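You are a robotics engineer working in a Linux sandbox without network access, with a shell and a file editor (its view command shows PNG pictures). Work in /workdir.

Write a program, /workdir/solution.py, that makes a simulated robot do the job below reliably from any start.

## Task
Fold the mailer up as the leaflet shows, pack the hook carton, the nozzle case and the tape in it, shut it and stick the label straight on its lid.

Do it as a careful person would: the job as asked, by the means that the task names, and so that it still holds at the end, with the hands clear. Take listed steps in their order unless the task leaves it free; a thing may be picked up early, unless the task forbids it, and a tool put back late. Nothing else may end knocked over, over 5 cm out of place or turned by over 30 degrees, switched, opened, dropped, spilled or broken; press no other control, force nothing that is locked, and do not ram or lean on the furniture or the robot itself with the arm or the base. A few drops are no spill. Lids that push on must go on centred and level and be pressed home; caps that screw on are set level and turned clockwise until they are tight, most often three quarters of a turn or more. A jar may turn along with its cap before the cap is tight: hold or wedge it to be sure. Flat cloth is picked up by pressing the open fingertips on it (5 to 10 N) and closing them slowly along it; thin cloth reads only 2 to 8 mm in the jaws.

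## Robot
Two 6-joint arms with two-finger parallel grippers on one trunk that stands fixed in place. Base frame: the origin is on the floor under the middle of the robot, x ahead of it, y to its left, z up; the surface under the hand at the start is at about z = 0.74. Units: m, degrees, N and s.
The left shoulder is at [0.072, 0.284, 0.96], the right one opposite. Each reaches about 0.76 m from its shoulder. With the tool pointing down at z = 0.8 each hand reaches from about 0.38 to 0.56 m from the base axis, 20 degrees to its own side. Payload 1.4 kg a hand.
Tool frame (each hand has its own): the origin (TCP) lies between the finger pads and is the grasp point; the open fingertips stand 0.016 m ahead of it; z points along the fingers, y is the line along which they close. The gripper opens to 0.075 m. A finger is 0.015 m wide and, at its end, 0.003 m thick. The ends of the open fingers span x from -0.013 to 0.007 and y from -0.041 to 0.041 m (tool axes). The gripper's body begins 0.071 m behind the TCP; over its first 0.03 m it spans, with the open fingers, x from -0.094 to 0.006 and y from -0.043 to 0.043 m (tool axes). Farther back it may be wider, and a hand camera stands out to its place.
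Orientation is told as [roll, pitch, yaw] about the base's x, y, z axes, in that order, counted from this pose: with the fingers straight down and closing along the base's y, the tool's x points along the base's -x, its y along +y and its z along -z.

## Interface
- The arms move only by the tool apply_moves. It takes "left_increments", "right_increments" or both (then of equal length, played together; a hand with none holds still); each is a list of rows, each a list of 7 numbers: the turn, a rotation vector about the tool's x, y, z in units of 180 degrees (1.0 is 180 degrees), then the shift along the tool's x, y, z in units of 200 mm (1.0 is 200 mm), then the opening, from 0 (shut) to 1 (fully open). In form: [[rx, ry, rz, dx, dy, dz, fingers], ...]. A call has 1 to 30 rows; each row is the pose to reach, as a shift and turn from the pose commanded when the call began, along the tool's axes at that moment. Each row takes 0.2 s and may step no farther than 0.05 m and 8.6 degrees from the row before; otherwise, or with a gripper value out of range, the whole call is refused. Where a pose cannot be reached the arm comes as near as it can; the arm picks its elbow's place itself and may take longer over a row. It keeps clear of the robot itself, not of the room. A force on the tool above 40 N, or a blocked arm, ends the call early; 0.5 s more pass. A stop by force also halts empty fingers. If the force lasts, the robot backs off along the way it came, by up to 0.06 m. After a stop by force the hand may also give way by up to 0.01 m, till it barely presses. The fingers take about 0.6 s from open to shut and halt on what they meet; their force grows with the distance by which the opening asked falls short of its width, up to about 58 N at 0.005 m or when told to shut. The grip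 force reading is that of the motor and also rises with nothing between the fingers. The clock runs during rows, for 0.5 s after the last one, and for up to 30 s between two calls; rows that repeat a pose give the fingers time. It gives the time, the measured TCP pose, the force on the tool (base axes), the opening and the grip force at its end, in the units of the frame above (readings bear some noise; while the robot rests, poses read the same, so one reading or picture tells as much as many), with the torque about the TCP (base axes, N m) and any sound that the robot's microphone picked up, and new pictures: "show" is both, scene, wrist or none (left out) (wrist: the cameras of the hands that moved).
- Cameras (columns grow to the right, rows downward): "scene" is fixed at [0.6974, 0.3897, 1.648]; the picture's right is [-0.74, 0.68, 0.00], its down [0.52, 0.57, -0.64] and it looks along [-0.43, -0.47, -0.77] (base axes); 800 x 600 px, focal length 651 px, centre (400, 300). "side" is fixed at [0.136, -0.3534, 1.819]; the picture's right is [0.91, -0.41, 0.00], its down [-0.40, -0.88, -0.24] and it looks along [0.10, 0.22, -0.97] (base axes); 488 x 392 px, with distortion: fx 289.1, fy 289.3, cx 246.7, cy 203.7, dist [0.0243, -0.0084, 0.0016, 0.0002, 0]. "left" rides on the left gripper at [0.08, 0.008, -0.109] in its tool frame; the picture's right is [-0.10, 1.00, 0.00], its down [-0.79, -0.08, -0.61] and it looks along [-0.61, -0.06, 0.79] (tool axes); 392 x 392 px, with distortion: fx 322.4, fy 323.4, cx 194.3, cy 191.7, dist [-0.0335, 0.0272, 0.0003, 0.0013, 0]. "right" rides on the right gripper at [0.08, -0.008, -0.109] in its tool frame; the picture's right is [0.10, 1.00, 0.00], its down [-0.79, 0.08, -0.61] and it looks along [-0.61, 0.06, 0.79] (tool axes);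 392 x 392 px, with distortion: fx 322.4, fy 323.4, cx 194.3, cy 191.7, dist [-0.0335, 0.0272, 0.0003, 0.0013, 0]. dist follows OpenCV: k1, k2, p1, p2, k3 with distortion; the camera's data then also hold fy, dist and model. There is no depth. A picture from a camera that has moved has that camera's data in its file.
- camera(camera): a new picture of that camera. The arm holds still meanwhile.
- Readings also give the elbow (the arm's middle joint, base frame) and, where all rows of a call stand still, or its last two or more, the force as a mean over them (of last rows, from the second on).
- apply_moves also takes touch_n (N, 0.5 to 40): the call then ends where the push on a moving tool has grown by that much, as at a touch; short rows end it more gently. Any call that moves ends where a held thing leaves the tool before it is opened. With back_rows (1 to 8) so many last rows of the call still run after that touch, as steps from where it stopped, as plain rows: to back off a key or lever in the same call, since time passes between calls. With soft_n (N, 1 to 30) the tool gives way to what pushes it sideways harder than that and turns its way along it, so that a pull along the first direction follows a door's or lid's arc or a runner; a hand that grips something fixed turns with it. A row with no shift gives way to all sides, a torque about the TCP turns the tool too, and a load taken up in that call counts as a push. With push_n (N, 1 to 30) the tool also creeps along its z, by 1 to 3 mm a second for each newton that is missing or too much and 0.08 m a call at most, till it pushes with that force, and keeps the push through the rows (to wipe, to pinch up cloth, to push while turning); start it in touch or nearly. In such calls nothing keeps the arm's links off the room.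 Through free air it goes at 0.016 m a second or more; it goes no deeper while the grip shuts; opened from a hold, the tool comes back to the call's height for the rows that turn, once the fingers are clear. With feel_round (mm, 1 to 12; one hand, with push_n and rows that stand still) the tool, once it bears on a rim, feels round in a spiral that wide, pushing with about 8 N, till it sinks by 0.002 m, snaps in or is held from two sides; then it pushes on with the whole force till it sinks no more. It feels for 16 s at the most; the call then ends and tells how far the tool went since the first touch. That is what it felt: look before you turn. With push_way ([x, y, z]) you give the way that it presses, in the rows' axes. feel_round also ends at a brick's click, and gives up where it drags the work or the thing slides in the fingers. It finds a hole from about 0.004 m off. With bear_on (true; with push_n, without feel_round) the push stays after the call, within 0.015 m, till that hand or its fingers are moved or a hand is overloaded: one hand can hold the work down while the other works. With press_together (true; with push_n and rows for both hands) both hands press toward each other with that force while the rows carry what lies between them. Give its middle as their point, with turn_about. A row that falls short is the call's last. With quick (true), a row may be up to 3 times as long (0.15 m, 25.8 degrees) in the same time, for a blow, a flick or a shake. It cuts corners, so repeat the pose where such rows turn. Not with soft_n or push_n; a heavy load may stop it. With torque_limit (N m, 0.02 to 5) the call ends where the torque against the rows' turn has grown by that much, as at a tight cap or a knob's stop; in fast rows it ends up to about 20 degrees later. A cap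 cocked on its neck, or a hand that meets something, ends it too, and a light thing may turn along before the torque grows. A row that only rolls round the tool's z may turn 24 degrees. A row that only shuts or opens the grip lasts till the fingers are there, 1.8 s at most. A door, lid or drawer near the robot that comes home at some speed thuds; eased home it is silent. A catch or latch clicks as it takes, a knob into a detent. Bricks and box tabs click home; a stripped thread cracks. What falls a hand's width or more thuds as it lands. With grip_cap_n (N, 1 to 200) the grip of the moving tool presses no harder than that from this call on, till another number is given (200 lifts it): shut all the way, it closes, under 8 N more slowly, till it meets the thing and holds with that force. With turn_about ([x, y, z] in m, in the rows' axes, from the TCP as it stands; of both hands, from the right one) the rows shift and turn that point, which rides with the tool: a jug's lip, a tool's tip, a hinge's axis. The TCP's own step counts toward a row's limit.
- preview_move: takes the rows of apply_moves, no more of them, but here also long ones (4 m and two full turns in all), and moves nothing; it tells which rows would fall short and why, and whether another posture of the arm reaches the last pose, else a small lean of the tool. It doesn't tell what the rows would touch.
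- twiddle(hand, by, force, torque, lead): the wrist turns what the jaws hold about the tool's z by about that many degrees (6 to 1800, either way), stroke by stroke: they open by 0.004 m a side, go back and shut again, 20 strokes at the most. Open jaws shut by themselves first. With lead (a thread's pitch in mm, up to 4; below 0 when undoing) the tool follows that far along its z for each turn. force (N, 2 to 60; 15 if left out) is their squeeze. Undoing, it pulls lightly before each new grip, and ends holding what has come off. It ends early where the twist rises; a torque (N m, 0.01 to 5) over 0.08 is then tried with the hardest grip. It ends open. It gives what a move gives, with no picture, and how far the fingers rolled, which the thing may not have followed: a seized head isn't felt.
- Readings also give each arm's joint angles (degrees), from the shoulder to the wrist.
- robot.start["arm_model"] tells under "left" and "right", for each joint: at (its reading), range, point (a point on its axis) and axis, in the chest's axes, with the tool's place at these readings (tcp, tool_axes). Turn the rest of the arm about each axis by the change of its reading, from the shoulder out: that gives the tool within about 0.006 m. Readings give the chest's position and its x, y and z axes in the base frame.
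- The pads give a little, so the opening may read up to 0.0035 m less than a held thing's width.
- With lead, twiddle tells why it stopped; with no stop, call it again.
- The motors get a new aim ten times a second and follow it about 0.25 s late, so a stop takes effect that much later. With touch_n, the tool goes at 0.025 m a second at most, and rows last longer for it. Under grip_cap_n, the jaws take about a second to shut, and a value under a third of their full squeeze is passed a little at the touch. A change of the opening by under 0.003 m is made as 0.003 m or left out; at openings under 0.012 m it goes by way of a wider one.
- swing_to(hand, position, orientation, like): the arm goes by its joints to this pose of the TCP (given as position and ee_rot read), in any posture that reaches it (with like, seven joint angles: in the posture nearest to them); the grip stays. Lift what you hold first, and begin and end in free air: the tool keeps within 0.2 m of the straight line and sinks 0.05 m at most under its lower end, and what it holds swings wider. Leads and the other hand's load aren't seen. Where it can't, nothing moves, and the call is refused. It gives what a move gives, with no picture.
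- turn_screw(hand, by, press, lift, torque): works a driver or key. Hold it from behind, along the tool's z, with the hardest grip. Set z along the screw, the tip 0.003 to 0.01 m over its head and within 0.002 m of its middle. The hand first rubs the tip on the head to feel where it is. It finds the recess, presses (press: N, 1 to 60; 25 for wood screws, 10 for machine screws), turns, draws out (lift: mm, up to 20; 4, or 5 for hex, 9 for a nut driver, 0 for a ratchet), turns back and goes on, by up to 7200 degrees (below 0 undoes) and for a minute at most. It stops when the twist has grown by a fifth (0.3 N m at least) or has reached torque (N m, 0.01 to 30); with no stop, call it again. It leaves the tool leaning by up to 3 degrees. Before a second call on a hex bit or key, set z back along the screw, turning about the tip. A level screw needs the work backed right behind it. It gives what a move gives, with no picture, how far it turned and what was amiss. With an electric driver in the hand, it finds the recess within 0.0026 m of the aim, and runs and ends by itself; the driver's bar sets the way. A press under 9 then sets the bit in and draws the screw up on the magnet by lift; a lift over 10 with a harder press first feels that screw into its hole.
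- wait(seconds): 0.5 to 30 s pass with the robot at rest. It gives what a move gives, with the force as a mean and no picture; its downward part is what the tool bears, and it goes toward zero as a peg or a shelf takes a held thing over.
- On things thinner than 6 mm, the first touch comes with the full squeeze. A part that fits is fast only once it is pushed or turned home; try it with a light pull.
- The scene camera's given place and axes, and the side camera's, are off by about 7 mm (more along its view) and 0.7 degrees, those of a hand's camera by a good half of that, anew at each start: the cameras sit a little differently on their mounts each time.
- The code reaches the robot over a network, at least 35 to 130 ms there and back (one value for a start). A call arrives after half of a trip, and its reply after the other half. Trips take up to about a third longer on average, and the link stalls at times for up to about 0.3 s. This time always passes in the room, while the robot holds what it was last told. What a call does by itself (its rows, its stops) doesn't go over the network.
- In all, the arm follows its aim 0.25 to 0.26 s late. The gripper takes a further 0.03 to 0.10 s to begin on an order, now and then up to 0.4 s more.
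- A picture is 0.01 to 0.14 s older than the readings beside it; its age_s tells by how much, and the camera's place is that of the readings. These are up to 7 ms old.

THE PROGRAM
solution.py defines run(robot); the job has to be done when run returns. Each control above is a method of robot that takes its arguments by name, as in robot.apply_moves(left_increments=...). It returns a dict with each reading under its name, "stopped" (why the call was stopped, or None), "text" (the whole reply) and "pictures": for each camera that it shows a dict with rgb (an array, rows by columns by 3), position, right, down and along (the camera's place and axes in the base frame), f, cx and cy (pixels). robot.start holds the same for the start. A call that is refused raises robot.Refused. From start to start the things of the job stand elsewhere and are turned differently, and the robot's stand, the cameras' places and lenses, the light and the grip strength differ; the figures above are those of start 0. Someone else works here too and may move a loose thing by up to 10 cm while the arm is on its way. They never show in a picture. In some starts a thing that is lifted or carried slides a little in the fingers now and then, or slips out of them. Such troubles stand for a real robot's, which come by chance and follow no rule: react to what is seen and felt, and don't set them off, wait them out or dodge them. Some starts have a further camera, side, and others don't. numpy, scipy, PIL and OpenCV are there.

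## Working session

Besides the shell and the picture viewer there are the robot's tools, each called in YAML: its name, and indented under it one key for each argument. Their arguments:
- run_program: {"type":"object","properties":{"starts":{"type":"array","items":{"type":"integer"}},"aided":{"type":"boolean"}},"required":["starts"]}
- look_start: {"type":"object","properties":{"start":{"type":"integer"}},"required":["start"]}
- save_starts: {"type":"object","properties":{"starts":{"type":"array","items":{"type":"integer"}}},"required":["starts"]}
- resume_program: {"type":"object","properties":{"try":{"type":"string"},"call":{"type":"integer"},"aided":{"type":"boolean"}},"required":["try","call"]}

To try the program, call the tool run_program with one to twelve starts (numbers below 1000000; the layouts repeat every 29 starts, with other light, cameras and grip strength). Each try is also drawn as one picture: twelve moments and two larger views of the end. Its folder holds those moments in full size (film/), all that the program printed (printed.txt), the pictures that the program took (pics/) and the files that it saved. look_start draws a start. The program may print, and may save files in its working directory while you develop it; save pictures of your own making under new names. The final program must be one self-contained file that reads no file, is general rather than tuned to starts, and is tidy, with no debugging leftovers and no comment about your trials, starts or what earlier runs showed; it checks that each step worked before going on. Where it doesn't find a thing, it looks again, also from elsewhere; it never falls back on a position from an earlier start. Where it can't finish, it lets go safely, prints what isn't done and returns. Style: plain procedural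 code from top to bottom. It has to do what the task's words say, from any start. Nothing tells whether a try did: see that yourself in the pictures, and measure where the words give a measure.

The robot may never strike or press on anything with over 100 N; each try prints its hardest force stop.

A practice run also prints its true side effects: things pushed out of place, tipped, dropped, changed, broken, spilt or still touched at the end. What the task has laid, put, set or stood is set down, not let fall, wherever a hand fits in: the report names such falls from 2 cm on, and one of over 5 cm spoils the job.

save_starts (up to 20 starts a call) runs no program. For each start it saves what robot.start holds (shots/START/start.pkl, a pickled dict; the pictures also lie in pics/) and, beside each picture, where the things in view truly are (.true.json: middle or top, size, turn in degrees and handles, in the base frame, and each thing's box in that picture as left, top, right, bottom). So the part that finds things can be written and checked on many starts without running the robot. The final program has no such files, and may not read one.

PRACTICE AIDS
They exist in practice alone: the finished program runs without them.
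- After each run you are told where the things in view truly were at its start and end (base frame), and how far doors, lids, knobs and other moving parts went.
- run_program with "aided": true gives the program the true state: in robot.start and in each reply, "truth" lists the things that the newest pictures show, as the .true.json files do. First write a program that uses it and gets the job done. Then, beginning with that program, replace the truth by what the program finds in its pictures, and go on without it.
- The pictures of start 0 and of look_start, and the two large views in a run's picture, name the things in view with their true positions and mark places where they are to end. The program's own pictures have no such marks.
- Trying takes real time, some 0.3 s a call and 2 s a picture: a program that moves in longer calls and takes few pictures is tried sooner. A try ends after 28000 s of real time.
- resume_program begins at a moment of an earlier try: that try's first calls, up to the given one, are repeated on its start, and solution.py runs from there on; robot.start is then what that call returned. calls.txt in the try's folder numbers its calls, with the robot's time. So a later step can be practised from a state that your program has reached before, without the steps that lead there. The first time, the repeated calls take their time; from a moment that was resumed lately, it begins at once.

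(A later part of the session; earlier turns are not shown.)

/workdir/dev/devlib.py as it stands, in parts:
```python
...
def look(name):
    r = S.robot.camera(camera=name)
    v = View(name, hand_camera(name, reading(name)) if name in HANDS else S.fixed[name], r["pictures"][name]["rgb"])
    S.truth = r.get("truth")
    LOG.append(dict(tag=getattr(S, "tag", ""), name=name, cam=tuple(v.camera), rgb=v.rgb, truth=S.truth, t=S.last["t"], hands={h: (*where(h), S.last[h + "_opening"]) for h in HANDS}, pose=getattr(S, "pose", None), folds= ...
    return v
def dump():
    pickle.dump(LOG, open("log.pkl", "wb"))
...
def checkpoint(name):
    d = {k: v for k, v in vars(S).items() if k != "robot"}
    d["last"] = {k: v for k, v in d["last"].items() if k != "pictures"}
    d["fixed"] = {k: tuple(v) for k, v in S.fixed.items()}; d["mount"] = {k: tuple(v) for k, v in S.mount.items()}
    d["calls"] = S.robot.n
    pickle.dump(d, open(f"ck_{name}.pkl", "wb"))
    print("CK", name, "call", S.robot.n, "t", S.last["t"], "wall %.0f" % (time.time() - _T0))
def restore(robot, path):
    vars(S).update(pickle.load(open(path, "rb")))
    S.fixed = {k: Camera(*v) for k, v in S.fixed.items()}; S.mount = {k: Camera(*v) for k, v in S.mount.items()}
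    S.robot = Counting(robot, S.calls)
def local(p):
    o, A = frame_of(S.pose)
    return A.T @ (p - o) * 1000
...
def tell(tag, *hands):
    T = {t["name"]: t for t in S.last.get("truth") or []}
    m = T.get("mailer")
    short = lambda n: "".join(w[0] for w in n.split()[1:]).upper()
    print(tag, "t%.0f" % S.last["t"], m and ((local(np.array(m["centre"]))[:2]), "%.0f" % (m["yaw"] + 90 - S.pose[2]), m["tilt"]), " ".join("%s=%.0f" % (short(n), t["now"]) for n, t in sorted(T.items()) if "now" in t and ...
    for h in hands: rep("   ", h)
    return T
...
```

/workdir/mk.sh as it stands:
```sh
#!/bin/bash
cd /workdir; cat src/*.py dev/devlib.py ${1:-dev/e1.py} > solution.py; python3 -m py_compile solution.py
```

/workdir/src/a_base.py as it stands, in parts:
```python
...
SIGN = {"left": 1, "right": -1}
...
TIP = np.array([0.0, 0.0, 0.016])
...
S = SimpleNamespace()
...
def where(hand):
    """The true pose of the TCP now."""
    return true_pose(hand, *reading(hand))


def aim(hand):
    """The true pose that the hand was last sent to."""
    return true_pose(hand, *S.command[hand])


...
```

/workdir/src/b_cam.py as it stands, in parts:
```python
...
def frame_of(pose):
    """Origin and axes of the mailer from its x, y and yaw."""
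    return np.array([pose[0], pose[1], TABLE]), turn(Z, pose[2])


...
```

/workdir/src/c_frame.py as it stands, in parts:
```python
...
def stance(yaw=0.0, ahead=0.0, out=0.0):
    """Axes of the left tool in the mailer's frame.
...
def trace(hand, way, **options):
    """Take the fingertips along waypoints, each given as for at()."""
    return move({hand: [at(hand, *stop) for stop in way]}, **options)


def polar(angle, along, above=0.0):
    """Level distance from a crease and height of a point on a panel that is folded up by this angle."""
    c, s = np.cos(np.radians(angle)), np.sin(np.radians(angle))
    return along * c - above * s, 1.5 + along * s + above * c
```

```bash
cd /workdir && for r in 024 022 015; do echo "=== $r"; awk '/^def (run|hold|test|lift)/{f=1} f' runs/${r}_start28/solution.py | tail -32; head -c 2500 runs/${r}_start28/printed.txt; done
```

```text
=== 024
def run(robot):
    restore(robot, "/workdir/runs/007_start28/ck_cal.pkl")
    H = side_stance(1, -90, 12, 15)
    move({"left": [at([-35, 45, 60], H, 0), at([-35, 45, 15], H, 0)]}, rest=1)
    move({"left": [at([-35, 45, -1], H, 0)]}, step=0.005, rest=1)
    u = 82; e = 139.5 + 2.5
    w = lambda v, z, out=-5: at([u, -v, z], side_stance(-1, 0, 0, out), 0)
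    def state():
        T = {t["name"]: t for t in S.last["truth"]}
        p, Rn = where("right"); q = local(p + Rn @ TIP)
        return "v %.1f z %.1f op %.1f f %s ear %.0f |" % (-q[1] - 2.5, q[2], S.last["right_opening"] * 1000, S.last["right_ft_force"][1:], T.get("mailer right back ear", {}).get("now", np.nan))
    move({"right": [w(e + 3, 60), w(e + 3, 12)]}); look("right")
    for name, calls in [
        ("sep", [[w(e + 3, -2)], [w(e - 9, -1.5)], [w(e - 9, 10)]]),
        ("cont", [[w(e + 3, -2), w(e + 3, -2), w(e - 9, -1.5), w(e - 9, -1.5), w(e - 9, 10)]]),
        ("cont then", [[w(e + 3, -2), w(e + 3, -2), w(e - 9, -1.5)], [w(e - 9, 10)]]),
        ("then cont", [[w(e + 3, -2)], [w(e - 9, -1.5), w(e - 9, -1.5), w(e - 9, 10)]]),
        ("sep12", [[w(e + 3, -2)], [w(e - 12, -1.5)], [w(e - 12, 10)]]),
        ("sep deep", [[w(e + 3, -4)], [w(e - 12, -2.5)], [w(e - 12, 10)]]),
        ("sep 8", [[w(e + 3, -3, -8)], [w(e - 12, -1.5, -8)], [w(e - 12, 10, -8)]]),
        ("sep 3", [[w(e + 3, -3, -3)], [w(e - 12, -1.5, -3)], [w(e - 12, 10, -3)]])]:
        res = []
        for way in calls:
            move({"right": way}, step=0.004); res.append(state())
        print(name, *res)
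        move({"right": [w(e + 3, 12)]})
sep v 142.4 z -0.3 op 0.0 f [-1.0, 2.9] ear -0 | v 136.6 z 0.2 op 0.0 f [-3.4, -0.1] ear 0 | v 133.4 z 9.3 op 0.0 f [0.9, -1.1] ear 0 |
cont v 132.7 z 9.6 op 0.0 f [3.4, -1.2] ear 0 |
cont then v 136.6 z 0.5 op 0.0 f [-0.4, 0.9] ear 0 | v 136.3 z 9.1 op 0.0 f [-1.9, -2.2] ear 10 |
then cont v 143.5 z -0.0 op 0.0 f [0.0, 2.5] ear -0 | v 136.4 z 8.7 op 0.0 f [-0.5, -2.3] ear 9 |
sep12 v 143.2 z -0.4 op 0.0 f [-1.8, 3.5] ear -0 | v 136.4 z 0.6 op 0.0 f [-5.5, 1.2] ear 0 | v 135.7 z 9.5 op 0.0 f [-2.3, -1.9] ear 10 |
sep deep v 143.3 z -0.6 op 0.0 f [-0.8, 5.7] ear 0 | v 136.9 z -0.1 op 0.0 f [-4.5, 1.6] ear -0 | v 135.9 z 9.4 op 0.0 f [-1.9, -1.6] ear 9 |
sep 8 v 142.7 z -0.2 op 0.0 f [-2.0, 3.5] ear 0 | v 136.5 z 0.9 op 0.0 f [-6.4, 0.6] ear 1 | v 136.1 z 9.7 op 0.0 f [-1.7, -1.7] ear 10 |
sep 3 v 142.8 z -0.3 op 0.0 f [2.9, 2.6] ear -0 | v 136.4 z 0.2 op 0.0 f [-5.1, 1.1] ear 0 | v 135.8 z 9.5 op 0.0 f [-3.9, 0.1] ear 10 |
=== 022
def run(robot):
    restore(robot, "/workdir/runs/007_start28/ck_cal.pkl")
    H = side_stance(1, -90, 5, 20)
    move({"left": [at([70, 75, 60], H, 0.06), at([70, 75, 15], H, 0.06)]}, rest=1)
    move({"left": [at([70, 75, -2], H, 0.06)]}, step=0.005, rest=1)
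    u = 80; e = 139.5; push = 11
    look("right"); look("scene")
    for yaw, ahead, out, op, finger in [
        (0, 0, 0, 0, 1), (0, 0, -6, 0, 1), (0, -8, -6, 0, 1), (0, 10, -6, 0, 1), (0, 0, -14, 0, 1), (0, 0, 4, 0.075, -1), (0, 6, 4, 0.075, -1),
        (90, 0, -7, 0, 1), (90, 10, -12, 0, 1), (90, 20, -12, 0, 1), (90, 0, -20, 0, 1)]:
      R = side_stance(-1, yaw, ahead, out)
      low = min(lowest(R, finger, op), lowest(R, -finger, op) if op == 0 else 9)
      lead = 0 if op else (2.5 if yaw == 0 else 7) * np.cos(np.radians(out))
      w = lambda v, z: at([u, -v - lead, z - low], R, op, finger)
      def state():
            T = {t["name"]: t for t in S.last["truth"]}
            p, Rn = where("right"); q = local(p + Rn @ (TIP + finger * op / 2 * Y))
            return -q[1] - lead, q[2] + low, T.get("mailer right back ear", {}).get("now", np.nan)
      move({"right": [w(e + 4, 30), w(e + 4, 8)]})
      res = [str(round(room('right', *w(e, 0)[:2])))]
      for z in (-2, 0, 1):
        move({"right": [w(e + 1, -3)]}, step=0.005); s0 = state()
        move({"right": [w(e + 1, z), w(e - push, z)]}, step=0.005); s1 = state()
        move({"right": [w(e - push, 10)]}, step=0.008); s2 = state()
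        res.append("z0 %.1f v %.1f z %.1f ear %.0f |" % (s0[1], s1[0], s1[1], s2[2]))
        move({"right": [w(e + 4, 9)]})
        if not s2[2] > 4: break
      print((yaw, ahead, out, op, finger), *res)
(0, 0, 0, 0, 1) 44 z0 -0.4 v 136.3 z -0.1 ear 5 | z0 -0.5 v 136.4 z 0.5 ear 8 | z0 -0.6 v 136.2 z 1.8 ear 1 |
(0, 0, -6, 0, 1) 41 z0 -0.7 v 136.8 z 0.3 ear 11 | z0 -0.9 v 136.5 z 1.6 ear 7 | z0 -0.5 v 136.2 z 2.2 ear 8 |
(0, -8, -6, 0, 1) 28 z0 -0.5 v 136.7 z 0.6 ear 10 | z0 0.1 v 136.9 z 1.3 ear 9 | z0 -0.3 v 136.6 z 2.2 ear 8 |
(0, 10, -6, 0, 1) 56 z0 -0.7 v 137.2 z -0.2 ear 11 | z0 -0.5 v 136.8 z 0.7 ear 9 | z0 -0.7 v 136.6 z 2.7 ear 8 |
(0, 0, -14, 0, 1) 35 z0 -0.4 v 137.3 z 0.3 ear 0 |
(0, 0, 4, 0.075, -1) 44 z0 -0.3 v 136.7 z -0.1 ear 10 | z0 -0.4 v 136.6 z 1.5 ear 8 | z0 -0.5 v 136.7 z 2.7 ear 1 |
(0, 6, 4, 0.075, -1) 54 z0 -0.3 v 137.1 z 0.3 ear 0 |
(90, 0, -7, 0, 1) 10 z0 -1.1 v 137.2 z -0.8 ear 9 | z0 -1.2 v 137.4 z 0.3 ear 9 | z0 -1.1 v 137.0 z 0.8 ear 9 |
(90, 10, -12, 0, 1) 6 z0 -1.3 v 137.8 z -0.8 ear 11 | z0 -1.5 v 137.7 z 0.9 ear 10 | z0 -1.4 v 129.9 z 2.3 ear -0 |
(90, 20, -12, 0, 1) 5 z0 -1.8 v 138.0 z -1.1 ear 1 |
(90, 0, -20, 0, 1) 3 z0 -0.5 v 138.5 z 0.4 ear 13 | z0 -0.3 v 138.1 z 2.2 ear 11 | z0 -0.3 v 131.8 z 2.8 ear -0 |
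=== 015
def run(robot):
    restore(robot, "/workdir/runs/007_start28/ck_cal.pkl")
    RR = stance(90, 0, 15)
    move({"right": [at([10, -50, 60], RR, JAW), at([10, -50, 15], RR, JAW)]}, rest=1)
    move({"right": [at([10, -50, -3], RR, JAW)]}, step=0.005, rest=1)
    R = stance(0, 0, -8); u = 80; e = 139.5; L = 49.5
    w = lambda v, z, R=R, op=0.04: at([u, v, z], R, op, 1)
    move({"left": [w(e + 3, 60), w(e + 3, 10)]}, rest=1)
    move({"left": [w(e + 3, -1.5)]}, step=0.004, rest=1); rep("down", "left")
    move({"left": [w(e - 4, -1), w(e - 14, -0.5)]}, step=0.004, rest=1); rep("push", "left")
    move({"left": [w(e - 14, 8), w(e - 16, 16), w(e - 20, 26), w(e - 25, 33)]}, step=0.004, rest=1); rep("lift", "left"); angles("lift", "left")
    move({"left": [w(145, 40)]}); angles("off", "left")
    def arc(a, r, off=3.5):
        c, s = np.cos(np.radians(a)), np.sin(np.radians(a))
        return at([u, 90 + r * c + off * s, max(2.5, 1.5 + r * s - off * c)], stance(0, 0, -50 + min(a, 90) / 90 * 20), 0)
    move({"left": [at([u, 155, 30], stance(0, 0, -50), 0), at([u, 150, 3], stance(0, 0, -50), 0), arc(5, 35)]}, step=0.01); rep("under", "left"); angles("under", "left")
    checkpoint("a")
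    for top in (60, 90, 90, 120, 150):
        move({"left": [arc(a, 35) for a in range(10, top + 1, 10)]}, step=0.01, rest=2); rep("in%d" % top, "left"); angles("in%d" % top, "left")
        move({"left": [arc(a, 35) for a in range(top, 9, -10)]}, step=0.01); angles("off", "left")
    S.last = S.robot.wait(seconds=20); angles("wait", "left")
    move({"left": [at([u, 150, 100], stance(0, 0, 0), 0)]}, rest=2); rep("up", "left")
    print(S.robot.preview_move(left_increments=[[0,0,0,0,0,0,0]]))
    for tilt in (32, 60):
        goal = at([u, 110, 100], stance(0, 0, tilt), 0)
        print(move({"left": [goal]}, rest=2)); print(S.last["text"]); print("goal", read_pose("left", *goal[:2])[0] * 1000, reading("left")[0] * 1000, room("left", *read_pose("left", *goal[:2])))
        S.last = S.robot.apply_moves(left_increments=[[0,0,0,0,0,0,0]] * 3); print(S.last["text"]); 
        move({"left": [at([u, 150, 100], stance(0, 0, 0), 0)]}, rest=2); rep("back", "left")
    dump()
down l tip [ 79.6 123.1   3.2] lag [-0.4  0.4  1.9] rot [0.1 0.1 0.2] F [-1.6  0.4  3.6] op 39.9 
push l tip [ 78.5 117.2   2.5] lag [-1.5 11.5  0.2] rot [ 2.6  0.2 -0.4] F [-2.   5.5  4. ] op 40.2 
lift l tip [ 79.3 106.8  33.6] lag [-0.7 12.1 -2.2] rot [ 3.2 -0.1 -0.5] F [ 0.9  3.5 -0.1] op 40.2 
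lift TRUE (array([330.,   2., 741.]), 4.0, 0) LBE=38
off TRUE (array([330.,   2., 741.]), 4.0, 0) LBE=14
under l tip [ 80.  127.1   1.3] lag [-0.   1.9 -1.2] rot [0.2 0.1 0.2] F [ 0.5  3.  -1.9] op 0.0 
under TRUE (array([330.,   2., 741.]), 4.0, 0) LBE=19
CK a call 43 t 58.4 wall 34
in60 l tip [ 80.  112.4  27.6] lag [-0.   1.9 -2.4] rot [ 0.7 -0.4 -0.2] F [ 2.6  0.9 -1.9] op 0.0 
in60 TRUE (array([330.,   2., 741.]), 4.0, 0) LBE=56
off TRUE (array([330.,   2., 741.]), 4.0, 0) LBE=26
in90 l tip [79.3 96.2 34.6] lag [-0.7  2.7 -1.9] rot [ 0.7 -0.3 -0.3] F [-0.4  0.9 -1.2] op 0.0 
in90 TRUE (array([330.,   2., 741.]), 4.0, 0) LBE=82
off TRUE (array([330.,   2., 741.]), 4.0, 0) LBE=41
in90 l tip [79.2 96.6 34.7] lag [-0.8  3.1 -1.8] rot [ 0.7 -0.  -0.2] F [ 2.4  0.5 -1.5] op 0.0 
in90 TRUE (array([330.,   2., 741.]), 4.0, 0) LBE=82
off TRUE (array([330.,   2., 741.]), 4.0, 0) LBE=43
in120 l tip [79.8 78.6 34.2] lag [-0.2  3.1  0.6] rot [ 0.8  0.2 -0.3] F [-1.3  2.4  1.2] op 0.0 
in120 TRUE (array([330.,   2., 741.]), 4.0, 0) LBE=112
off TRUE (array([330.,   2., 741.]), 4.0, 0) LBE=57
in150 l tip [79.8 63.8 22.8] lag [-0.2  2.4  0.8] rot [ 0.1  0.  -0.2] F [-2.9  0.7  1.2] op 0.0 
in150 TRUE (array([330.,   2., 741.]), 4.0, 0) LBE=143
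off TRUE (array([330.,   2., 741.]), 4.0, 0) LBE=75
wait TRUE (array([330.,   2., 741.]), 4.0, 0) LBE=75
up l tip [ 80.3 149.7 102.6] lag [ 0.3 -0.3  2.6] rot [-0.3 -0.2 -0.3] F [-2.   1.4 -0.1] op 0.0 
{'stopped': None, 'text': 'every row is in reach', 'every row is in reach': '', 'truth': [{'name': 'mailer', 'centre': [0.33, 0.002, 0.741], 'size': [0.186, 0.108, 0.003], 'yaw': -86.0, 'tilt': 0, 'foot_top_z': [0.74, 0.743]}, {'name': 'hook carton', 'centre': [0.574, -0.285, 0.752], 'size': [0.075, 0.048, 0.016], 'yaw': -83.0, 'tilt': 0, 'foot_top_z': [0.744, 0.76]}, {'name': 'mailer inside', 'top': [0.334, 0.002, 0.743], 'size': [0.142, 0.081], 'yaw': -86.0}, {'name': 'nozzle case', 'centre': [0.494, -0.289, 0.752], 'size': [0.062, 0.04, 0.016], 'yaw': -93.0, 'tilt': 0, 'foot_top_z': [0.744, 0.76]}, {'name': 'tape', 'centre': [0.414, -0.293, 0.752], 'size': [0.049, 0.049, 0.016], 'yaw': 93.0, 'tilt': 0, 'foot_top_z': [0.744, 0.76]}, 
```

```bash
cd /workdir && cat dev/lay.py dev/load.py; python3 dev/lay.py; python3 - <<'E'
import json,glob
T={}
for f in glob.glob('shots/28/pics/*.true.json'):
    for t in json.load(open(f)): T[t['name']]=t
for k,t in T.items():
    if 'moves' not in t: print({a:b for a,b in t.items() if a!='box'})
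print([k for k in T])
E
```

```text
exec(open("/workdir/dev/load.py").read())
for st in range(29):
    T = truth_of(st); m = T["mailer"]; pose = [*m["centre"][:2], m["yaw"] + 90]; o, A = frame_of(pose)
    loc = lambda n: np.round((A.T @ (np.array(T[n]["centre"]) - o))[:2] * 1000).astype(int) if n in T else None
    print(st, "x %.2f y %+.2f yaw %+.0f" % tuple(pose), "label", loc("label"), "%+.0f" % (T["label"]["yaw"] + 90 - pose[2]) if "label" in T else "", "items", loc("hook carton"), loc("nozzle case"), loc("tape"), list(start_of(st)["pictures"]))
import glob
exec("".join(open(f).read() for f in sorted(glob.glob("/workdir/src/*.py"))))
import pickle, json, sys, time
np.set_printoptions(precision=1, suppress=True, linewidth=200)
def start_of(st): return pickle.load(open(f"/workdir/shots/{st}/start.pkl", "rb"))
def truth_of(st):
    T = {}
    for f in glob.glob(f"/workdir/shots/{st}/pics/*.true.json"):
        for t in json.load(open(f))["things"]: T[t["name"]] = t
    return T
0 x 0.31 y -0.11 yaw +21 label [173 357] -29 items [-129 -417] [ -67 -366] [  -4 -315] ['scene', 'right', 'left', 'side']
1 x 0.44 y -0.13 yaw -11 label [-100  434] -16 items [  85 -349] [ 126 -280] [ 168 -212] ['scene', 'right', 'left', 'side']
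2 x 0.32 y -0.11 yaw -2 label [ 32 372] -15 items [ 222 -301] [ 149 -335] [  76 -368] ['scene', 'right', 'left', 'side']
3 x 0.38 y +0.00 yaw -3 label [-15 371] -27 items [ 138 -465] [ 126 -386] [ 116 -306] ['scene', 'right', 'left', 'side']
4 x 0.27 y -0.08 yaw -6 label [-26 440] +17 items [ 141 -218] [ 124 -296] [ 106 -373] ['scene', 'right', 'left', 'side']
5 x 0.35 y +0.02 yaw +13 label [ 99 365] -22 items [  23 -316] [ -20 -383] [ -64 -450] ['scene', 'right', 'left', 'side']
6 x 0.32 y +0.00 yaw +19 label [184 326] -45 items [  21 -376] [ -45 -330] [-111 -284] ['scene', 'right', 'left', 'side']
7 x 0.41 y -0.07 yaw +31 label [231 361] -27 items [ -71 -333] [   3 -364] [  77 -395] ['scene', 'right', 'left', 'side']
8 x 0.37 y -0.13 yaw -18 label [-101  421] +32 items [ 281 -291] [ 205 -263] [ 130 -236] ['scene', 'right', 'left', 'side']
9 x 0.46 y -0.05 yaw +4 label [ 96 415] -6 items [  65 -279] [  78 -358] [  92 -437] ['scene', 'right', 'left', 'side']
10 x 0.43 y -0.18 yaw -11 label [-53 434] +0 items [ 160 -226] [ 237 -245] [ 314 -265] ['scene', 'right', 'left', 'side']
11 x 0.29 y +0.02 yaw -4 label [-16 403] +2 items [ 217 -259] [ 163 -318] [ 110 -378] ['scene', 'right', 'left', 'side']
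12 x 0.26 y -0.09 yaw -23 label [-85 382] +48 items [ 118 -251] [ 125 -330] [ 130 -410] ['scene', 'right', 'left', 'side']
13 x 0.36 y -0.14 yaw -15 label [-42 379] +16 items [ 261 -227] [ 187 -260] [ 113 -291] ['scene', 'right', 'left', 'side']
14 x 0.42 y +0.05 yaw +1 label [ 30 380] +2 items [ 143 -418] [ 107 -346] [  70 -275] ['scene', 'right', 'left', 'side']
15 x 0.35 y -0.13 yaw -12 label [  6 397] +9 items [ 153 -229] [ 227 -199] [ 302 -169] ['scene', 'right', 'left', 'side']
16 x 0.47 y +0.00 yaw -5 label [ 35 355] +12 items [  55 -280] [  58 -360] [  61 -440] ['scene', 'right', 'left', 'side']
17 x 0.38 y +0.09 yaw -6 label [ 22 377] -15 items [   1 -313] [  53 -373] [ 106 -434] ['scene', 'right', 'left', 'side']
18 x 0.36 y +0.04 yaw -5 label [ 52 382] +11 items [  33 -345] [ 111 -332] [ 190 -317] ['scene', 'right', 'left', 'side']
19 x 0.33 y +0.04 yaw +14 label [135 322] -22 items [  86 -365] [   7 -376] [ -72 -387] ['scene', 'right', 'left', 'side']
20 x 0.33 y -0.06 yaw +13 label [ 87 363] -24 items [  34 -354] [ -42 -329] [-117 -304] ['scene', 'right', 'left', 'side']
21 x 0.26 y -0.10 yaw +0 label [ 70 411] -32 items [  30 -317] [ 103 -284] [ 176 -252] ['scene', 'right', 'left', 'side']
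22 x 0.43 y +0.07 yaw +5 label [ 15 397] -10 items [ 180 -308] [ 120 -361] [  60 -414] ['scene', 'right', 'left', 'side']
23 x 0.31 y +0.07 yaw +1 label [ 35 336] +18 items [ 126 -394] [ 205 -404] [ 285 -413] ['scene', 'right', 'left', 'side']
24 x 0.35 y -0.05 yaw -20 label [-81 438] -4 items [ 101 -318] [ 175 -287] [ 248 -255] ['scene', 'right', 'left', 'side']
25 x 0.30 y -0.02 yaw -6 label [ 28 401] -1 items [ 112 -446] [  74 -376] [  34 -306] ['scene', 'right', 'left', 'side']
26 x 0.41 y +0.01 yaw -16 label [-55 368] +31 items [  92 -284] [ 161 -324] [ 230 -364] ['scene', 'right', 'left', 'side']
27 x 0.31 y -0.05 yaw -4 label [ -7 436] -3 items [ 270 -341] [ 232 -270] [ 193 -200] ['scene', 'right', 'left', 'side']
28 x 0.33 y +0.00 yaw +4 label [ 45 370] -2 items [ 223 -303] [ 143 -302] [  63 -300] ['scene', 'right', 'left', 'side']Traceback (most recent call last):
  File "<stdin>", line 4, in <module>
TypeError: string indices must be integers, not 'str'
```

View /workdir/runs/025_start28/film.png

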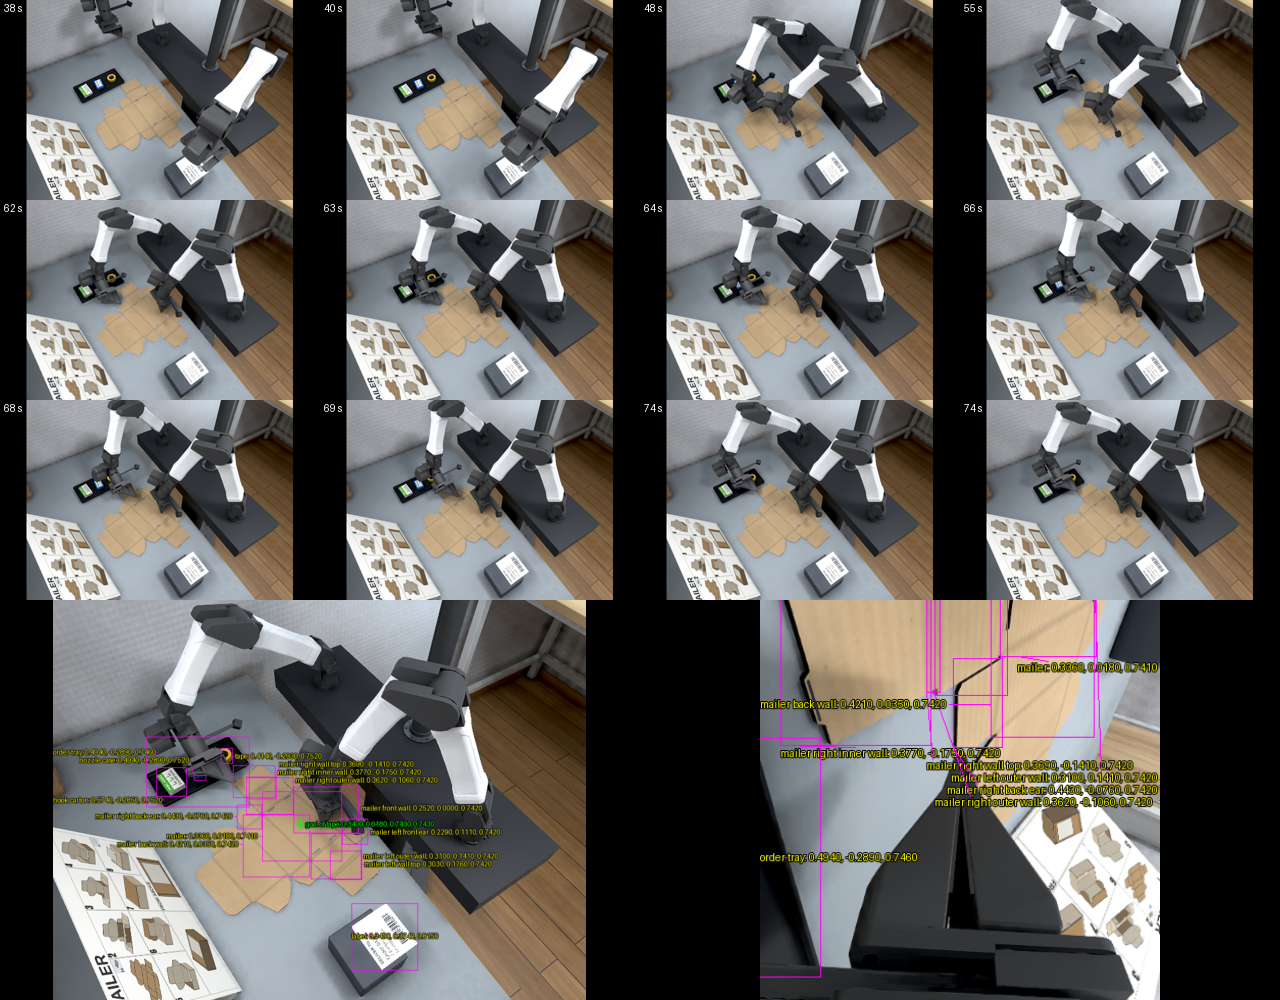

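```bash
cd /workdir && cat >> src/c_frame.py <<'E'


def lag(hand):
    """How far the fingertips are held back from where they were sent (mm, told as for the left hand)."""
    (p, R), (aim_p, aim_R) = where(hand), aim(hand)
    return frame_of(S.pose)[1].T @ (p + R @ TIP - aim_p - aim_R @ TIP) * 1000 * [1, SIGN[hand], 1]
E
cat > dev/e1.py <<'E'
def hold(hand, u, v, axes, opening=0, z=-2):
    trace(hand, [((u, v, 60), axes, opening), ((u, v, 14), axes, opening)])
    trace(hand, [((u, v, z), axes, opening)], step=0.006)
def lift_edge(hand, edge, outward, length, axes, top=50, push=15):
    def tip(out, z):
        return np.r_[np.array(edge) + np.array(outward) * (out + 2.5), z], axes
    trace(hand, [tip(5, 50), tip(5, 10)])
    trace(hand, [tip(4, -3)], step=0.005); tell("down", hand)
    trace(hand, [tip(-push, -1.5)], step=0.005); tell("push", hand)
    trace(hand, [tip(-push, 10)], step=0.005); tell("rise", hand)
    trace(hand, [tip(polar(a, length)[0] - length - push + 2, polar(a, length)[1] - 2) for a in range(20, top + 1, 10)], step=0.008); tell("arc", hand)
    ok = lag(hand)[:2] @ outward > 6
    trace(hand, [tip(12, polar(top, length)[1])])
    return ok
def run(robot):
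    restore(robot, "/workdir/runs/007_start28/ck_cal.pkl")
    look("scene")
    hold("left", 75, 55, stance(-90, 5, 20), 0); tell("hold", "left")
    ok = lift_edge("right", (82, 139.5), (0, 1), 49.5, stance(0, 0, -5))
    tell("off")
    if not ok: return dump()
    R = stance(0, 0, 47)
    trace("left", [((75, 55, 25), stance(-90, 5, 20))])
    hold("left", -35, 45, stance(-90, 12, 15))
    def arc(a, r, v):
        d, z = polar(a, r, -3.5)
        return (54 + d, v, max(2, z)), R
    trace("right", [((88, 155, 25), R), ((88, 148, 3), R)])
    trace("right", [arc(0, 34, 128), arc(5, 34, 115), arc(10, 34, 98)], step=0.008); tell("under", "right"); look("right"); look("scene")
    checkpoint("a")
    for way in ([(15, 34, 96), (25, 34, 92)], [(30, 35, 84), (40, 35, 84)], [(50, 35, 84), (60, 35, 84)], [(70, 38, 84), (80, 42, 82)]):
        trace("right", [arc(*x) for x in way], step=0.012); look("scene"); tell("a%d" % way[-1][0], "right")
    checkpoint("b")
    dump()
E
./mk.sh
```

```text
(no output)
```

resume_program:
  try: "007_start28"
  call: 32
  aided: true

```text
start 28: the program ran to its end; ended at 54 s after 9 calls; force stops 0; side effects: order box back is still touched; picture: runs/026_start28/film.png
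truly, at the start (base frame, m): mailer middle [0.33, 0.002, 0.741], turned -86.0 degrees; hook carton middle [0.574, -0.285, 0.752], turned -83.0 degrees; mailer inside top [0.334, 0.002, 0.743], turned -86.0 degrees; nozzle case middle [0.494, -0.289, 0.752], turned -93.0 degrees; tape middle [0.414, -0.293, 0.752], turned 93.0 degrees; label middle [0.349, 0.374, 0.815], turned -88.0 degrees; mailer left outer wall middle [0.321, 0.127, 0.741], turned to -0.0 degrees (shut 90.0, open 0.0); mailer left wall top middle [0.319, 0.163, 0.741], turned to 0.0 degrees (shut 90.0, open 0.0); mailer left back ear middle [0.407, 0.121, 0.741], turned to 0.0 degrees (shut 90.0, open 0.0); mailer left front ear middle [0.237, 0.109, 0.741], turned to -0.0 degrees (shut 90.0, open 0.0); mailer left inner wall middle [0.316, 0.198, 0.741], turned to 0.0 degrees (shut 90.0, open 0.0); mailer back wall middle [0.416, 0.007, 0.741], turned to -0.0 degrees (shut 90.0, open 0.0); mailer front wall middle [0.244, -0.004, 0.741], turned to 0.0 degrees (shut 90.0, open 0.0); mailer left lid wing middle [0.494, 0.119, 0.741], turned to 0.0 degrees (shut 90.0, open 0.0); mailer lid middle [0.501, 0.013, 0.741], turned to -0.0 degrees (shut 90.0, open 0.0); mailer right outer wall middle [0.338, -0.124, 0.741], turned to -0.0 degrees (shut 90.0, open 0.0)
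truly, at the end (base frame, m): mailer middle [0.33, 0.002, 0.742], turned -86.0 degrees; hook carton middle [0.574, -0.285, 0.752], turned -83.0 degrees; mailer inside top [0.334, 0.002, 0.743], turned -86.0 degrees; nozzle case middle [0.494, -0.289, 0.752], turned -93.0 degrees; tape middle [0.414, -0.293, 0.752], turned 93.0 degrees; label middle [0.349, 0.374, 0.815], turned -88.0 degrees; mailer left back ear middle [0.407, 0.121, 0.742], turned to 0.0 degrees (shut 90.0, open 0.0); mailer back wall middle [0.416, 0.007, 0.741], turned to -0.0 degrees (shut 90.0, open 0.0); mailer right back ear middle [0.422, -0.106, 0.742], turned to 0.0 degrees (shut 90.0, open 0.0); mailer right wall top middle [0.341, -0.16, 0.742], turned to 0.0 degrees (shut 90.0, open 0.0); mailer left outer wall middle [0.321, 0.127, 0.742], turned to 0.0 degrees (shut 90.0, open 0.0); mailer right outer wall middle [0.338, -0.124, 0.742], turned to -0.0 degrees (shut 90.0, open 0.0); mailer right inner wall middle [0.343, -0.195, 0.742], turned to 0.0 degrees (shut 90.0, open 0.0); mailer left lid wing middle [0.494, 0.119, 0.742], turned to 0.0 degrees (shut 90.0, open 0.0); mailer lid middle [0.501, 0.013, 0.741], turned to 0.0 degrees (shut 90.0, open 0.0); mailer right lid wing middle [0.508, -0.093, 0.742], turned to 0.0 degrees (shut 90.0, open 0.0)
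truly, parts that move: mailer left outer wall turns from 90 (shut) to 0 (open) degrees: -0 at the start, -0 to -0 on the way, 0 at the end; mailer left wall top turns from 90 (shut) to 0 (open) degrees: 0 at the start, 0 to 0 on the way, -0 at the end; mailer left back ear turns from 90 (shut) to 0 (open) degrees: 0 at the start, 0 to 0 on the way, 0 at the end; mailer left front ear turns from 90 (shut) to 0 (open) degrees: -0 at the start, -0 to -0 on the way, -0 at the end; mailer left inner wall turns from 90 (shut) to 0 (open) degrees: 0 at the start, 0 to 0 on the way, -0 at the end; mailer back wall turns from 90 (shut) to 0 (open) degrees: -0 at the start, -0 to -0 on the way, -0 at the end; mailer front wall turns from 90 (shut) to 0 (open) degrees: 0 at the start, 0 to 0 on the way, -0 at the end; mailer left lid wing turns from 90 (shut) to 0 (open) degrees: 0 at the start, 0 to 0 on the way, 0 at the end
hold t45 (array([ 7.6, -1.5]), '-0', 0) 
    l tip [74.7 56.1  4.3] lag [-0.3  1.1  6.3] rot [ 0.2 -0.  -0. ] F [-3.8  2.3 16.1] op 0.0 
down t49 (array([ 7.6, -1.5]), '-0', 0) 
    r tip [  81.4 -145.7   -0.4] lag [-0.6  0.3  2.6] rot [ 0.4  0.1 -0.1] F [-3.2 -2.2  3.9] op 0.0 
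push t50 (array([ 7.6, -1.5]), '-0', 0) 
    r tip [  81.3 -138.6    0.2] lag [ -0.7 -11.6   1.7] rot [-2.6  0.1  0.8] F [-3.9 -5.3  1.5] op 0.0 
rise t51 (array([ 7.6, -1.5]), '-0', 0) RBE=10
    r tip [  81.5 -138.     9.6] lag [ -0.5 -11.   -0.4] rot [-2.6  0.   0.8] F [-0.8 -3.9 -1.6] op 0.0 
arc t53 (array([ 7.6, -1.5]), '-0', 0) 
    r tip [  82.9 -112.    37.6] lag [ 0.9 -0.6  0.2] rot [-0.2 -0.2  0.2] F [ 0.1 -1.6 -2.7] op 0.0 
off t54 (array([ 7.6, -1.5]), '-0', 0)
```

```bash
cd /workdir && cat > dev/e2.py <<'E'
def hold(hand, u, v, axes, opening=0, z=-2):
    trace(hand, [((u, v, 60), axes, opening), ((u, v, 14), axes, opening)])
    trace(hand, [((u, v, z), axes, opening)], step=0.006)
def run(robot):
    restore(robot, "/workdir/runs/007_start28/ck_cal.pkl")
    look("scene")
    hold("left", 75, 55, stance(-90, 5, 20), 0)
    hand = "right"
    def state(op, lead):
        T = {t["name"]: t for t in S.last["truth"]}
        p, Rn = where(hand); q = local(p + Rn @ (TIP - op / 2000 * Y))
        return "%.1f/%.1f=%.0f" % (-q[1] - lead, q[2], T.get("mailer right back ear", {}).get("now", np.nan))
    for axes, op, lead, push in [(stance(0, 0, -5), 0, 2.5, 15), (stance(0, 0, 8), 40, 0, 15), (stance(0, 0, 0), 0, 2.5, 15)]:
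        tip = lambda out, z: ((82, 139.5 + lead + out, z), axes, op, 1)
        trace(hand, [tip(5, 40), tip(5, 10)]); look("right")
        trace(hand, [tip(4, -3)], step=0.005); res = [state(op, lead)]
        trace(hand, [tip(-push, -1.5)], step=0.005); res.append(state(op, lead))
        for z in (4, 8, 11, 14, 17, 20):
            trace(hand, [tip(-push + (49.5 ** 2 - z * z) ** .5 - 49.5, z)], step=0.005); res.append(state(op, lead))
        print(*res)
        trace(hand, [tip(10, 22)]); tell("off")
    dump()
E
./mk.sh dev/e2.py
```

```text
(no output)
```

resume_program:
  try: "007_start28"
  call: 32
  aided: true

```text
start 28: the program ran to its end; ended at 75 s after 36 calls; force stops 0; side effects: order box back is still touched; picture: runs/027_start28/film.png
truly, at the start (base frame, m): mailer middle [0.33, 0.002, 0.741], turned -86.0 degrees; hook carton middle [0.574, -0.285, 0.752], turned -83.0 degrees; mailer inside top [0.334, 0.002, 0.743], turned -86.0 degrees; nozzle case middle [0.494, -0.289, 0.752], turned -93.0 degrees; tape middle [0.414, -0.293, 0.752], turned 93.0 degrees; label middle [0.349, 0.374, 0.815], turned -88.0 degrees; mailer left outer wall middle [0.321, 0.127, 0.741], turned to -0.0 degrees (shut 90.0, open 0.0); mailer left wall top middle [0.319, 0.163, 0.741], turned to 0.0 degrees (shut 90.0, open 0.0); mailer left back ear middle [0.407, 0.121, 0.741], turned to 0.0 degrees (shut 90.0, open 0.0); mailer left front ear middle [0.237, 0.109, 0.741], turned to -0.0 degrees (shut 90.0, open 0.0); mailer left inner wall middle [0.316, 0.198, 0.741], turned to 0.0 degrees (shut 90.0, open 0.0); mailer back wall middle [0.416, 0.007, 0.741], turned to -0.0 degrees (shut 90.0, open 0.0); mailer front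 wall middle [0.244, -0.004, 0.741], turned to 0.0 degrees (shut 90.0, open 0.0); mailer left lid wing middle [0.494, 0.119, 0.741], turned to 0.0 degrees (shut 90.0, open 0.0); mailer lid middle [0.501, 0.013, 0.741], turned to -0.0 degrees (shut 90.0, open 0.0); mailer right outer wall middle [0.338, -0.124, 0.741], turned to -0.0 degrees (shut 90.0, open 0.0)
truly, at the end (base frame, m): mailer middle [0.33, 0.002, 0.742], turned -86.0 degrees; hook carton middle [0.574, -0.285, 0.752], turned -83.0 degrees; mailer inside top [0.334, 0.002, 0.743], turned -86.0 degrees; nozzle case middle [0.494, -0.289, 0.752], turned -93.0 degrees; tape middle [0.414, -0.293, 0.752], turned 93.0 degrees; label middle [0.349, 0.374, 0.815], turned -88.0 degrees; mailer right back ear middle [0.422, -0.106, 0.744], turned to 6.6 degrees (shut 90.0, open 0.0); mailer left back ear middle [0.407, 0.121, 0.742], turned to 0.0 degrees (shut 90.0, open 0.0); mailer back wall middle [0.416, 0.007, 0.741], turned to -0.0 degrees (shut 90.0, open 0.0); mailer right wall top middle [0.341, -0.16, 0.742], turned to -0.0 degrees (shut 90.0, open 0.0); mailer right outer wall middle [0.338, -0.124, 0.742], turned to -0.0 degrees (shut 90.0, open 0.0); mailer right inner wall middle [0.343, -0.195, 0.742], turned to -0.0 degrees (shut 90.0, open 0.0); mailer left outer wall middle [0.321, 0.127, 0.742], turned to 0.0 degrees (shut 90.0, open 0.0); mailer right lid wing middle [0.508, -0.093, 0.742], turned to 0.0 degrees (shut 90.0, open 0.0); mailer left lid wing middle [0.494, 0.119, 0.742], turned to 0.0 degrees (shut 90.0, open 0.0); mailer lid middle [0.501, 0.013, 0.741], turned to 0.0 degrees (shut 90.0, open 0.0)
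truly, parts that move: mailer left outer wall turns from 90 (shut) to 0 (open) degrees: -0 at the start, -0 to -0 on the way, 0 at the end; mailer left wall top turns from 90 (shut) to 0 (open) degrees: 0 at the start, 0 to 0 on the way, 0 at the end; mailer left back ear turns from 90 (shut) to 0 (open) degrees: 0 at the start, 0 to 0 on the way, 0 at the end; mailer left front ear turns from 90 (shut) to 0 (open) degrees: -0 at the start, -0 to -0 on the way, -0 at the end; mailer left inner wall turns from 90 (shut) to 0 (open) degrees: 0 at the start, 0 to 0 on the way, -0 at the end; mailer back wall turns from 90 (shut) to 0 (open) degrees: -0 at the start, -0 to -0 on the way, -0 at the end; mailer front wall turns from 90 (shut) to 0 (open) degrees: 0 at the start, 0 to 0 on the way, -0 at the end; mailer left lid wing turns from 90 (shut) to 0 (open) degrees: 0 at the start, 0 to 0 on the way, 0 at the end
143.1/-0.5=0 135.9/0.3=0 135.9/3.8=3 135.6/7.7=8 135.2/10.8=12 134.4/13.0=14 125.2/16.8=0 122.1/19.4=0
off t56 (array([ 7.6, -1.5]), '-0', 0) 
143.5/-0.3=0 135.7/-0.3=-0 135.4/2.0=1 135.4/5.8=6 135.0/8.7=9 134.6/12.4=13 134.1/15.7=17 133.3/17.9=20
off t66 (array([ 7.6, -1.5]), '-0', 0) RBE=4
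144.6/-0.7=4 136.6/0.4=4 136.3/3.6=7 135.6/7.8=12 134.9/10.2=15 134.4/11.9=17 133.7/14.8=20 131.9/18.7=25
off t75 (array([ 7.6, -1.5]), '-0', 0) RBE=7
```

```bash
cd /workdir && cat > dev/e1.py <<'E'
def hold(hand, u, v, axes, opening=0, z=-2):
    trace(hand, [((u, v, 60), axes, opening), ((u, v, 14), axes, opening)])
    trace(hand, [((u, v, z), axes, opening)], step=0.006)
def lift_edge(hand, edge, outward, length, axes, top=50):
    finger = np.sign(axes[:2, 1] @ outward)
    def pad(out, z):
        return np.r_[np.array(edge) + np.array(outward) * out, z], axes, 55, finger
    trace(hand, [pad(6, 50)])
    for push in (14, 12, 17, 14):
        trace(hand, [pad(6, 10)])
        trace(hand, [pad(5, -3)], step=0.005)
        trace(hand, [pad(-push, -2)], step=0.005)
        trace(hand, [pad(-push, 8)] + [pad(polar(a, length)[0] - length - push, polar(a, length)[1] - 2) for a in range(20, top + 1, 10)], step=0.005); tell("arc", hand)
        held = lag(hand)[:2] @ outward > 6
        trace(hand, [pad(10, polar(top, length)[1])]); tell("off")
        if held:
            return True
def run(robot):
    restore(robot, "/workdir/runs/007_start28/ck_cal.pkl")
    look("scene")
    hold("left", 75, 55, stance(-90, 5, 20), 0)
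    if not lift_edge("right", (82, 139.5), (0, 1), 49.5, stance(0, 0, 8), 40): return dump()
    R = stance(0, 0, 47)
    trace("left", [((75, 55, 25), stance(-90, 5, 20))])
    hold("left", -35, 45, stance(-90, 12, 15))
    def arc(a, r, v):
        d, z = polar(a, r, -3.5)
        return (54 + d, v, max(2.5, z)), R
    trace("right", [((88, 155, 25), R), ((88, 148, 3), R)])
    trace("right", [arc(0, 34, 128), arc(5, 34, 115), arc(10, 34, 98)], step=0.008); tell("under", "right"); look("right"); look("scene")
    checkpoint("a")
    for way in ([(15, 34, 96), (25, 34, 92)], [(30, 35, 84), (40, 35, 84)], [(50, 35, 84), (60, 35, 84)], [(70, 38, 84), (80, 42, 82)]):
        trace("right", [arc(*x) for x in way], step=0.012); look("scene"); tell("a%d" % way[-1][0], "right")
    checkpoint("b")
    dump()
E
./mk.sh
```

```text
(no output)
```

resume_program:
  try: "007_start28"
  call: 32
  aided: true

```text
start 28: the program ran to its end; ended at 67 s after 24 calls; force stops 0; side effects: order box is still touched; order box right back ear is still touched; picture: runs/028_start28/film.png
truly, at the start (base frame, m): mailer middle [0.33, 0.002, 0.741], turned -86.0 degrees; hook carton middle [0.574, -0.285, 0.752], turned -83.0 degrees; mailer inside top [0.334, 0.002, 0.743], turned -86.0 degrees; nozzle case middle [0.494, -0.289, 0.752], turned -93.0 degrees; tape middle [0.414, -0.293, 0.752], turned 93.0 degrees; label middle [0.349, 0.374, 0.815], turned -88.0 degrees; mailer left outer wall middle [0.321, 0.127, 0.741], turned to -0.0 degrees (shut 90.0, open 0.0); mailer left wall top middle [0.319, 0.163, 0.741], turned to 0.0 degrees (shut 90.0, open 0.0); mailer left back ear middle [0.407, 0.121, 0.741], turned to 0.0 degrees (shut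 90.0, open 0.0); mailer left front ear middle [0.237, 0.109, 0.741], turned to -0.0 degrees (shut 90.0, open 0.0); mailer left inner wall middle [0.316, 0.198, 0.741], turned to 0.0 degrees (shut 90.0, open 0.0); mailer back wall middle [0.416, 0.007, 0.741], turned to -0.0 degrees (shut 90.0, open 0.0); mailer front wall middle [0.244, -0.004, 0.741], turned to 0.0 degrees (shut 90.0, open 0.0); mailer left lid wing middle [0.494, 0.119, 0.741], turned to 0.0 degrees (shut 90.0, open 0.0); mailer lid middle [0.501, 0.013, 0.741], turned to -0.0 degrees (shut 90.0, open 0.0); mailer right outer wall middle [0.338, -0.124, 0.741], turned to -0.0 degrees (shut 90.0, open 0.0)
truly, at the end (base frame, m): mailer middle [0.333, 0.003, 0.741], turned -84.0 degrees; hook carton middle [0.574, -0.285, 0.752], turned -83.0 degrees; mailer inside top [0.337, 0.004, 0.743], turned -84.0 degrees; nozzle case middle [0.494, -0.289, 0.752], turned -93.0 degrees; tape middle [0.414, -0.293, 0.752], turned 93.0 degrees; label middle [0.349, 0.374, 0.815], turned -88.0 degrees; mailer right back ear middle [0.426, -0.077, 0.765], turned to 93.0 degrees (shut 90.0, open 0.0); mailer front wall middle [0.247, -0.005, 0.742], turned to 0.0 degrees (shut 90.0, open 0.0); mailer right outer wall middle [0.345, -0.122, 0.742], turned to 0.0 degrees (shut 90.0, open 0.0); mailer left front ear middle [0.237, 0.108, 0.742], turned to 0.0 degrees (shut 90.0, open 0.0); mailer left outer wall middle [0.32, 0.129, 0.742], turned to 0.0 degrees (shut 90.0, open 0.0); mailer right wall top middle [0.349, -0.158, 0.742], turned to -0.0 degrees (shut 90.0, open 0.0); mailer back wall middle [0.419, 0.012, 0.742], turned to 0.0 degrees (shut 90.0, open 0.0); mailer left wall top middle [0.317, 0.164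, 0.742], turned to -0.0 degrees (shut 90.0, open 0.0); mailer right lid wing middle [0.514, -0.085, 0.742], turned to 0.0 degrees (shut 90.0, open 0.0); mailer right inner wall middle [0.352, -0.193, 0.742], turned to -0.0 degrees (shut 90.0, open 0.0)
truly, parts that move: mailer left outer wall turns from 90 (shut) to 0 (open) degrees: -0 at the start, -0 to -0 on the way, 0 at the end; mailer left wall top turns from 90 (shut) to 0 (open) degrees: 0 at the start, 0 to 0 on the way, -0 at the end; mailer left back ear turns from 90 (shut) to 0 (open) degrees: 0 at the start, 0 to 0 on the way, 0 at the end; mailer left front ear turns from 90 (shut) to 0 (open) degrees: -0 at the start, -0 to -0 on the way, 0 at the end; mailer left inner wall turns from 90 (shut) to 0 (open) degrees: 0 at the start, 0 to 0 on the way, -0 at the end; mailer back wall turns from 90 (shut) to 0 (open) degrees: -0 at the start, -0 to 2.2 on the way, 0 at the end; mailer front wall turns from 90 (shut) to 0 (open) degrees: 0 at the start, 0 to 0 on the way, 0 at the end; mailer left lid wing turns from 90 (shut) to 0 (open) degrees: 0 at the start, 0 to 0 on the way, 0 at the end
arc t53 (array([ 7.6, -1.5]), '-0', 0) RBE=35
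    r tip [ 80.9 -99.9  32.2] lag [ -1.1 -13.2  -3. ] rot [-3.1 -0.   0.6] F [ 0.8 -4.3  0.1] op 55.2 
off t54 (array([ 7.6, -1.5]), '-0', 0) RBE=12
under t62 (array([ 8.6, -1.6]), '1', 0) RBE=46
    r tip [  87.1 -101.4    1.5] lag [-0.9 -3.4 -2.5] rot [-1.1 -0.  -0. ] F [-0.4 -2.4  0.1] op 0.0 
CK a call 48 t 61.9 wall 38
a25 t63 (array([ 8.6, -1.6]), '1', 0) RBE=58
    r tip [ 86.6 -94.1   9.5] lag [ 0.3 -2.1 -3.2] rot [-1.1 -0.2  0.1] F [ 2.7 -0.6 -2. ] op 0.0 
a40 t64 (array([10.7, -0.8]), '2', 0) BW=2 RBE=61
    r tip [ 86.7 -91.9  13. ] lag [ 3.7 -7.9 -8.3] rot [-2.6 -1.5  0.2] F [ 5.6 -1.5 -4.2] op 0.0 
a60 t65 (array([10.7, -0.8]), '2', 0) BW=1 RBE=79
    r tip [ 78.3 -90.3  22.3] lag [ 3.8 -6.3 -7.8] rot [-2.4 -1.4  0.1] F [ 3.5 -1.2 -3.6] op 0.0 
a80 t66 (array([10.7, -0.8]), '2', 0) RBE=93
    r tip [ 66.  -85.1  38. ] lag [ 1.3 -3.1 -4.3] rot [-1.6 -0.6  0.1] F [ 3.7 -0.3 -2.7] op 0.0 
CK b call 56 t 66.4 wall 49
```

```bash
cd /workdir && python3 dev/show.py 028 "range(1,7)" 420 3
```

```text
(no output)
```

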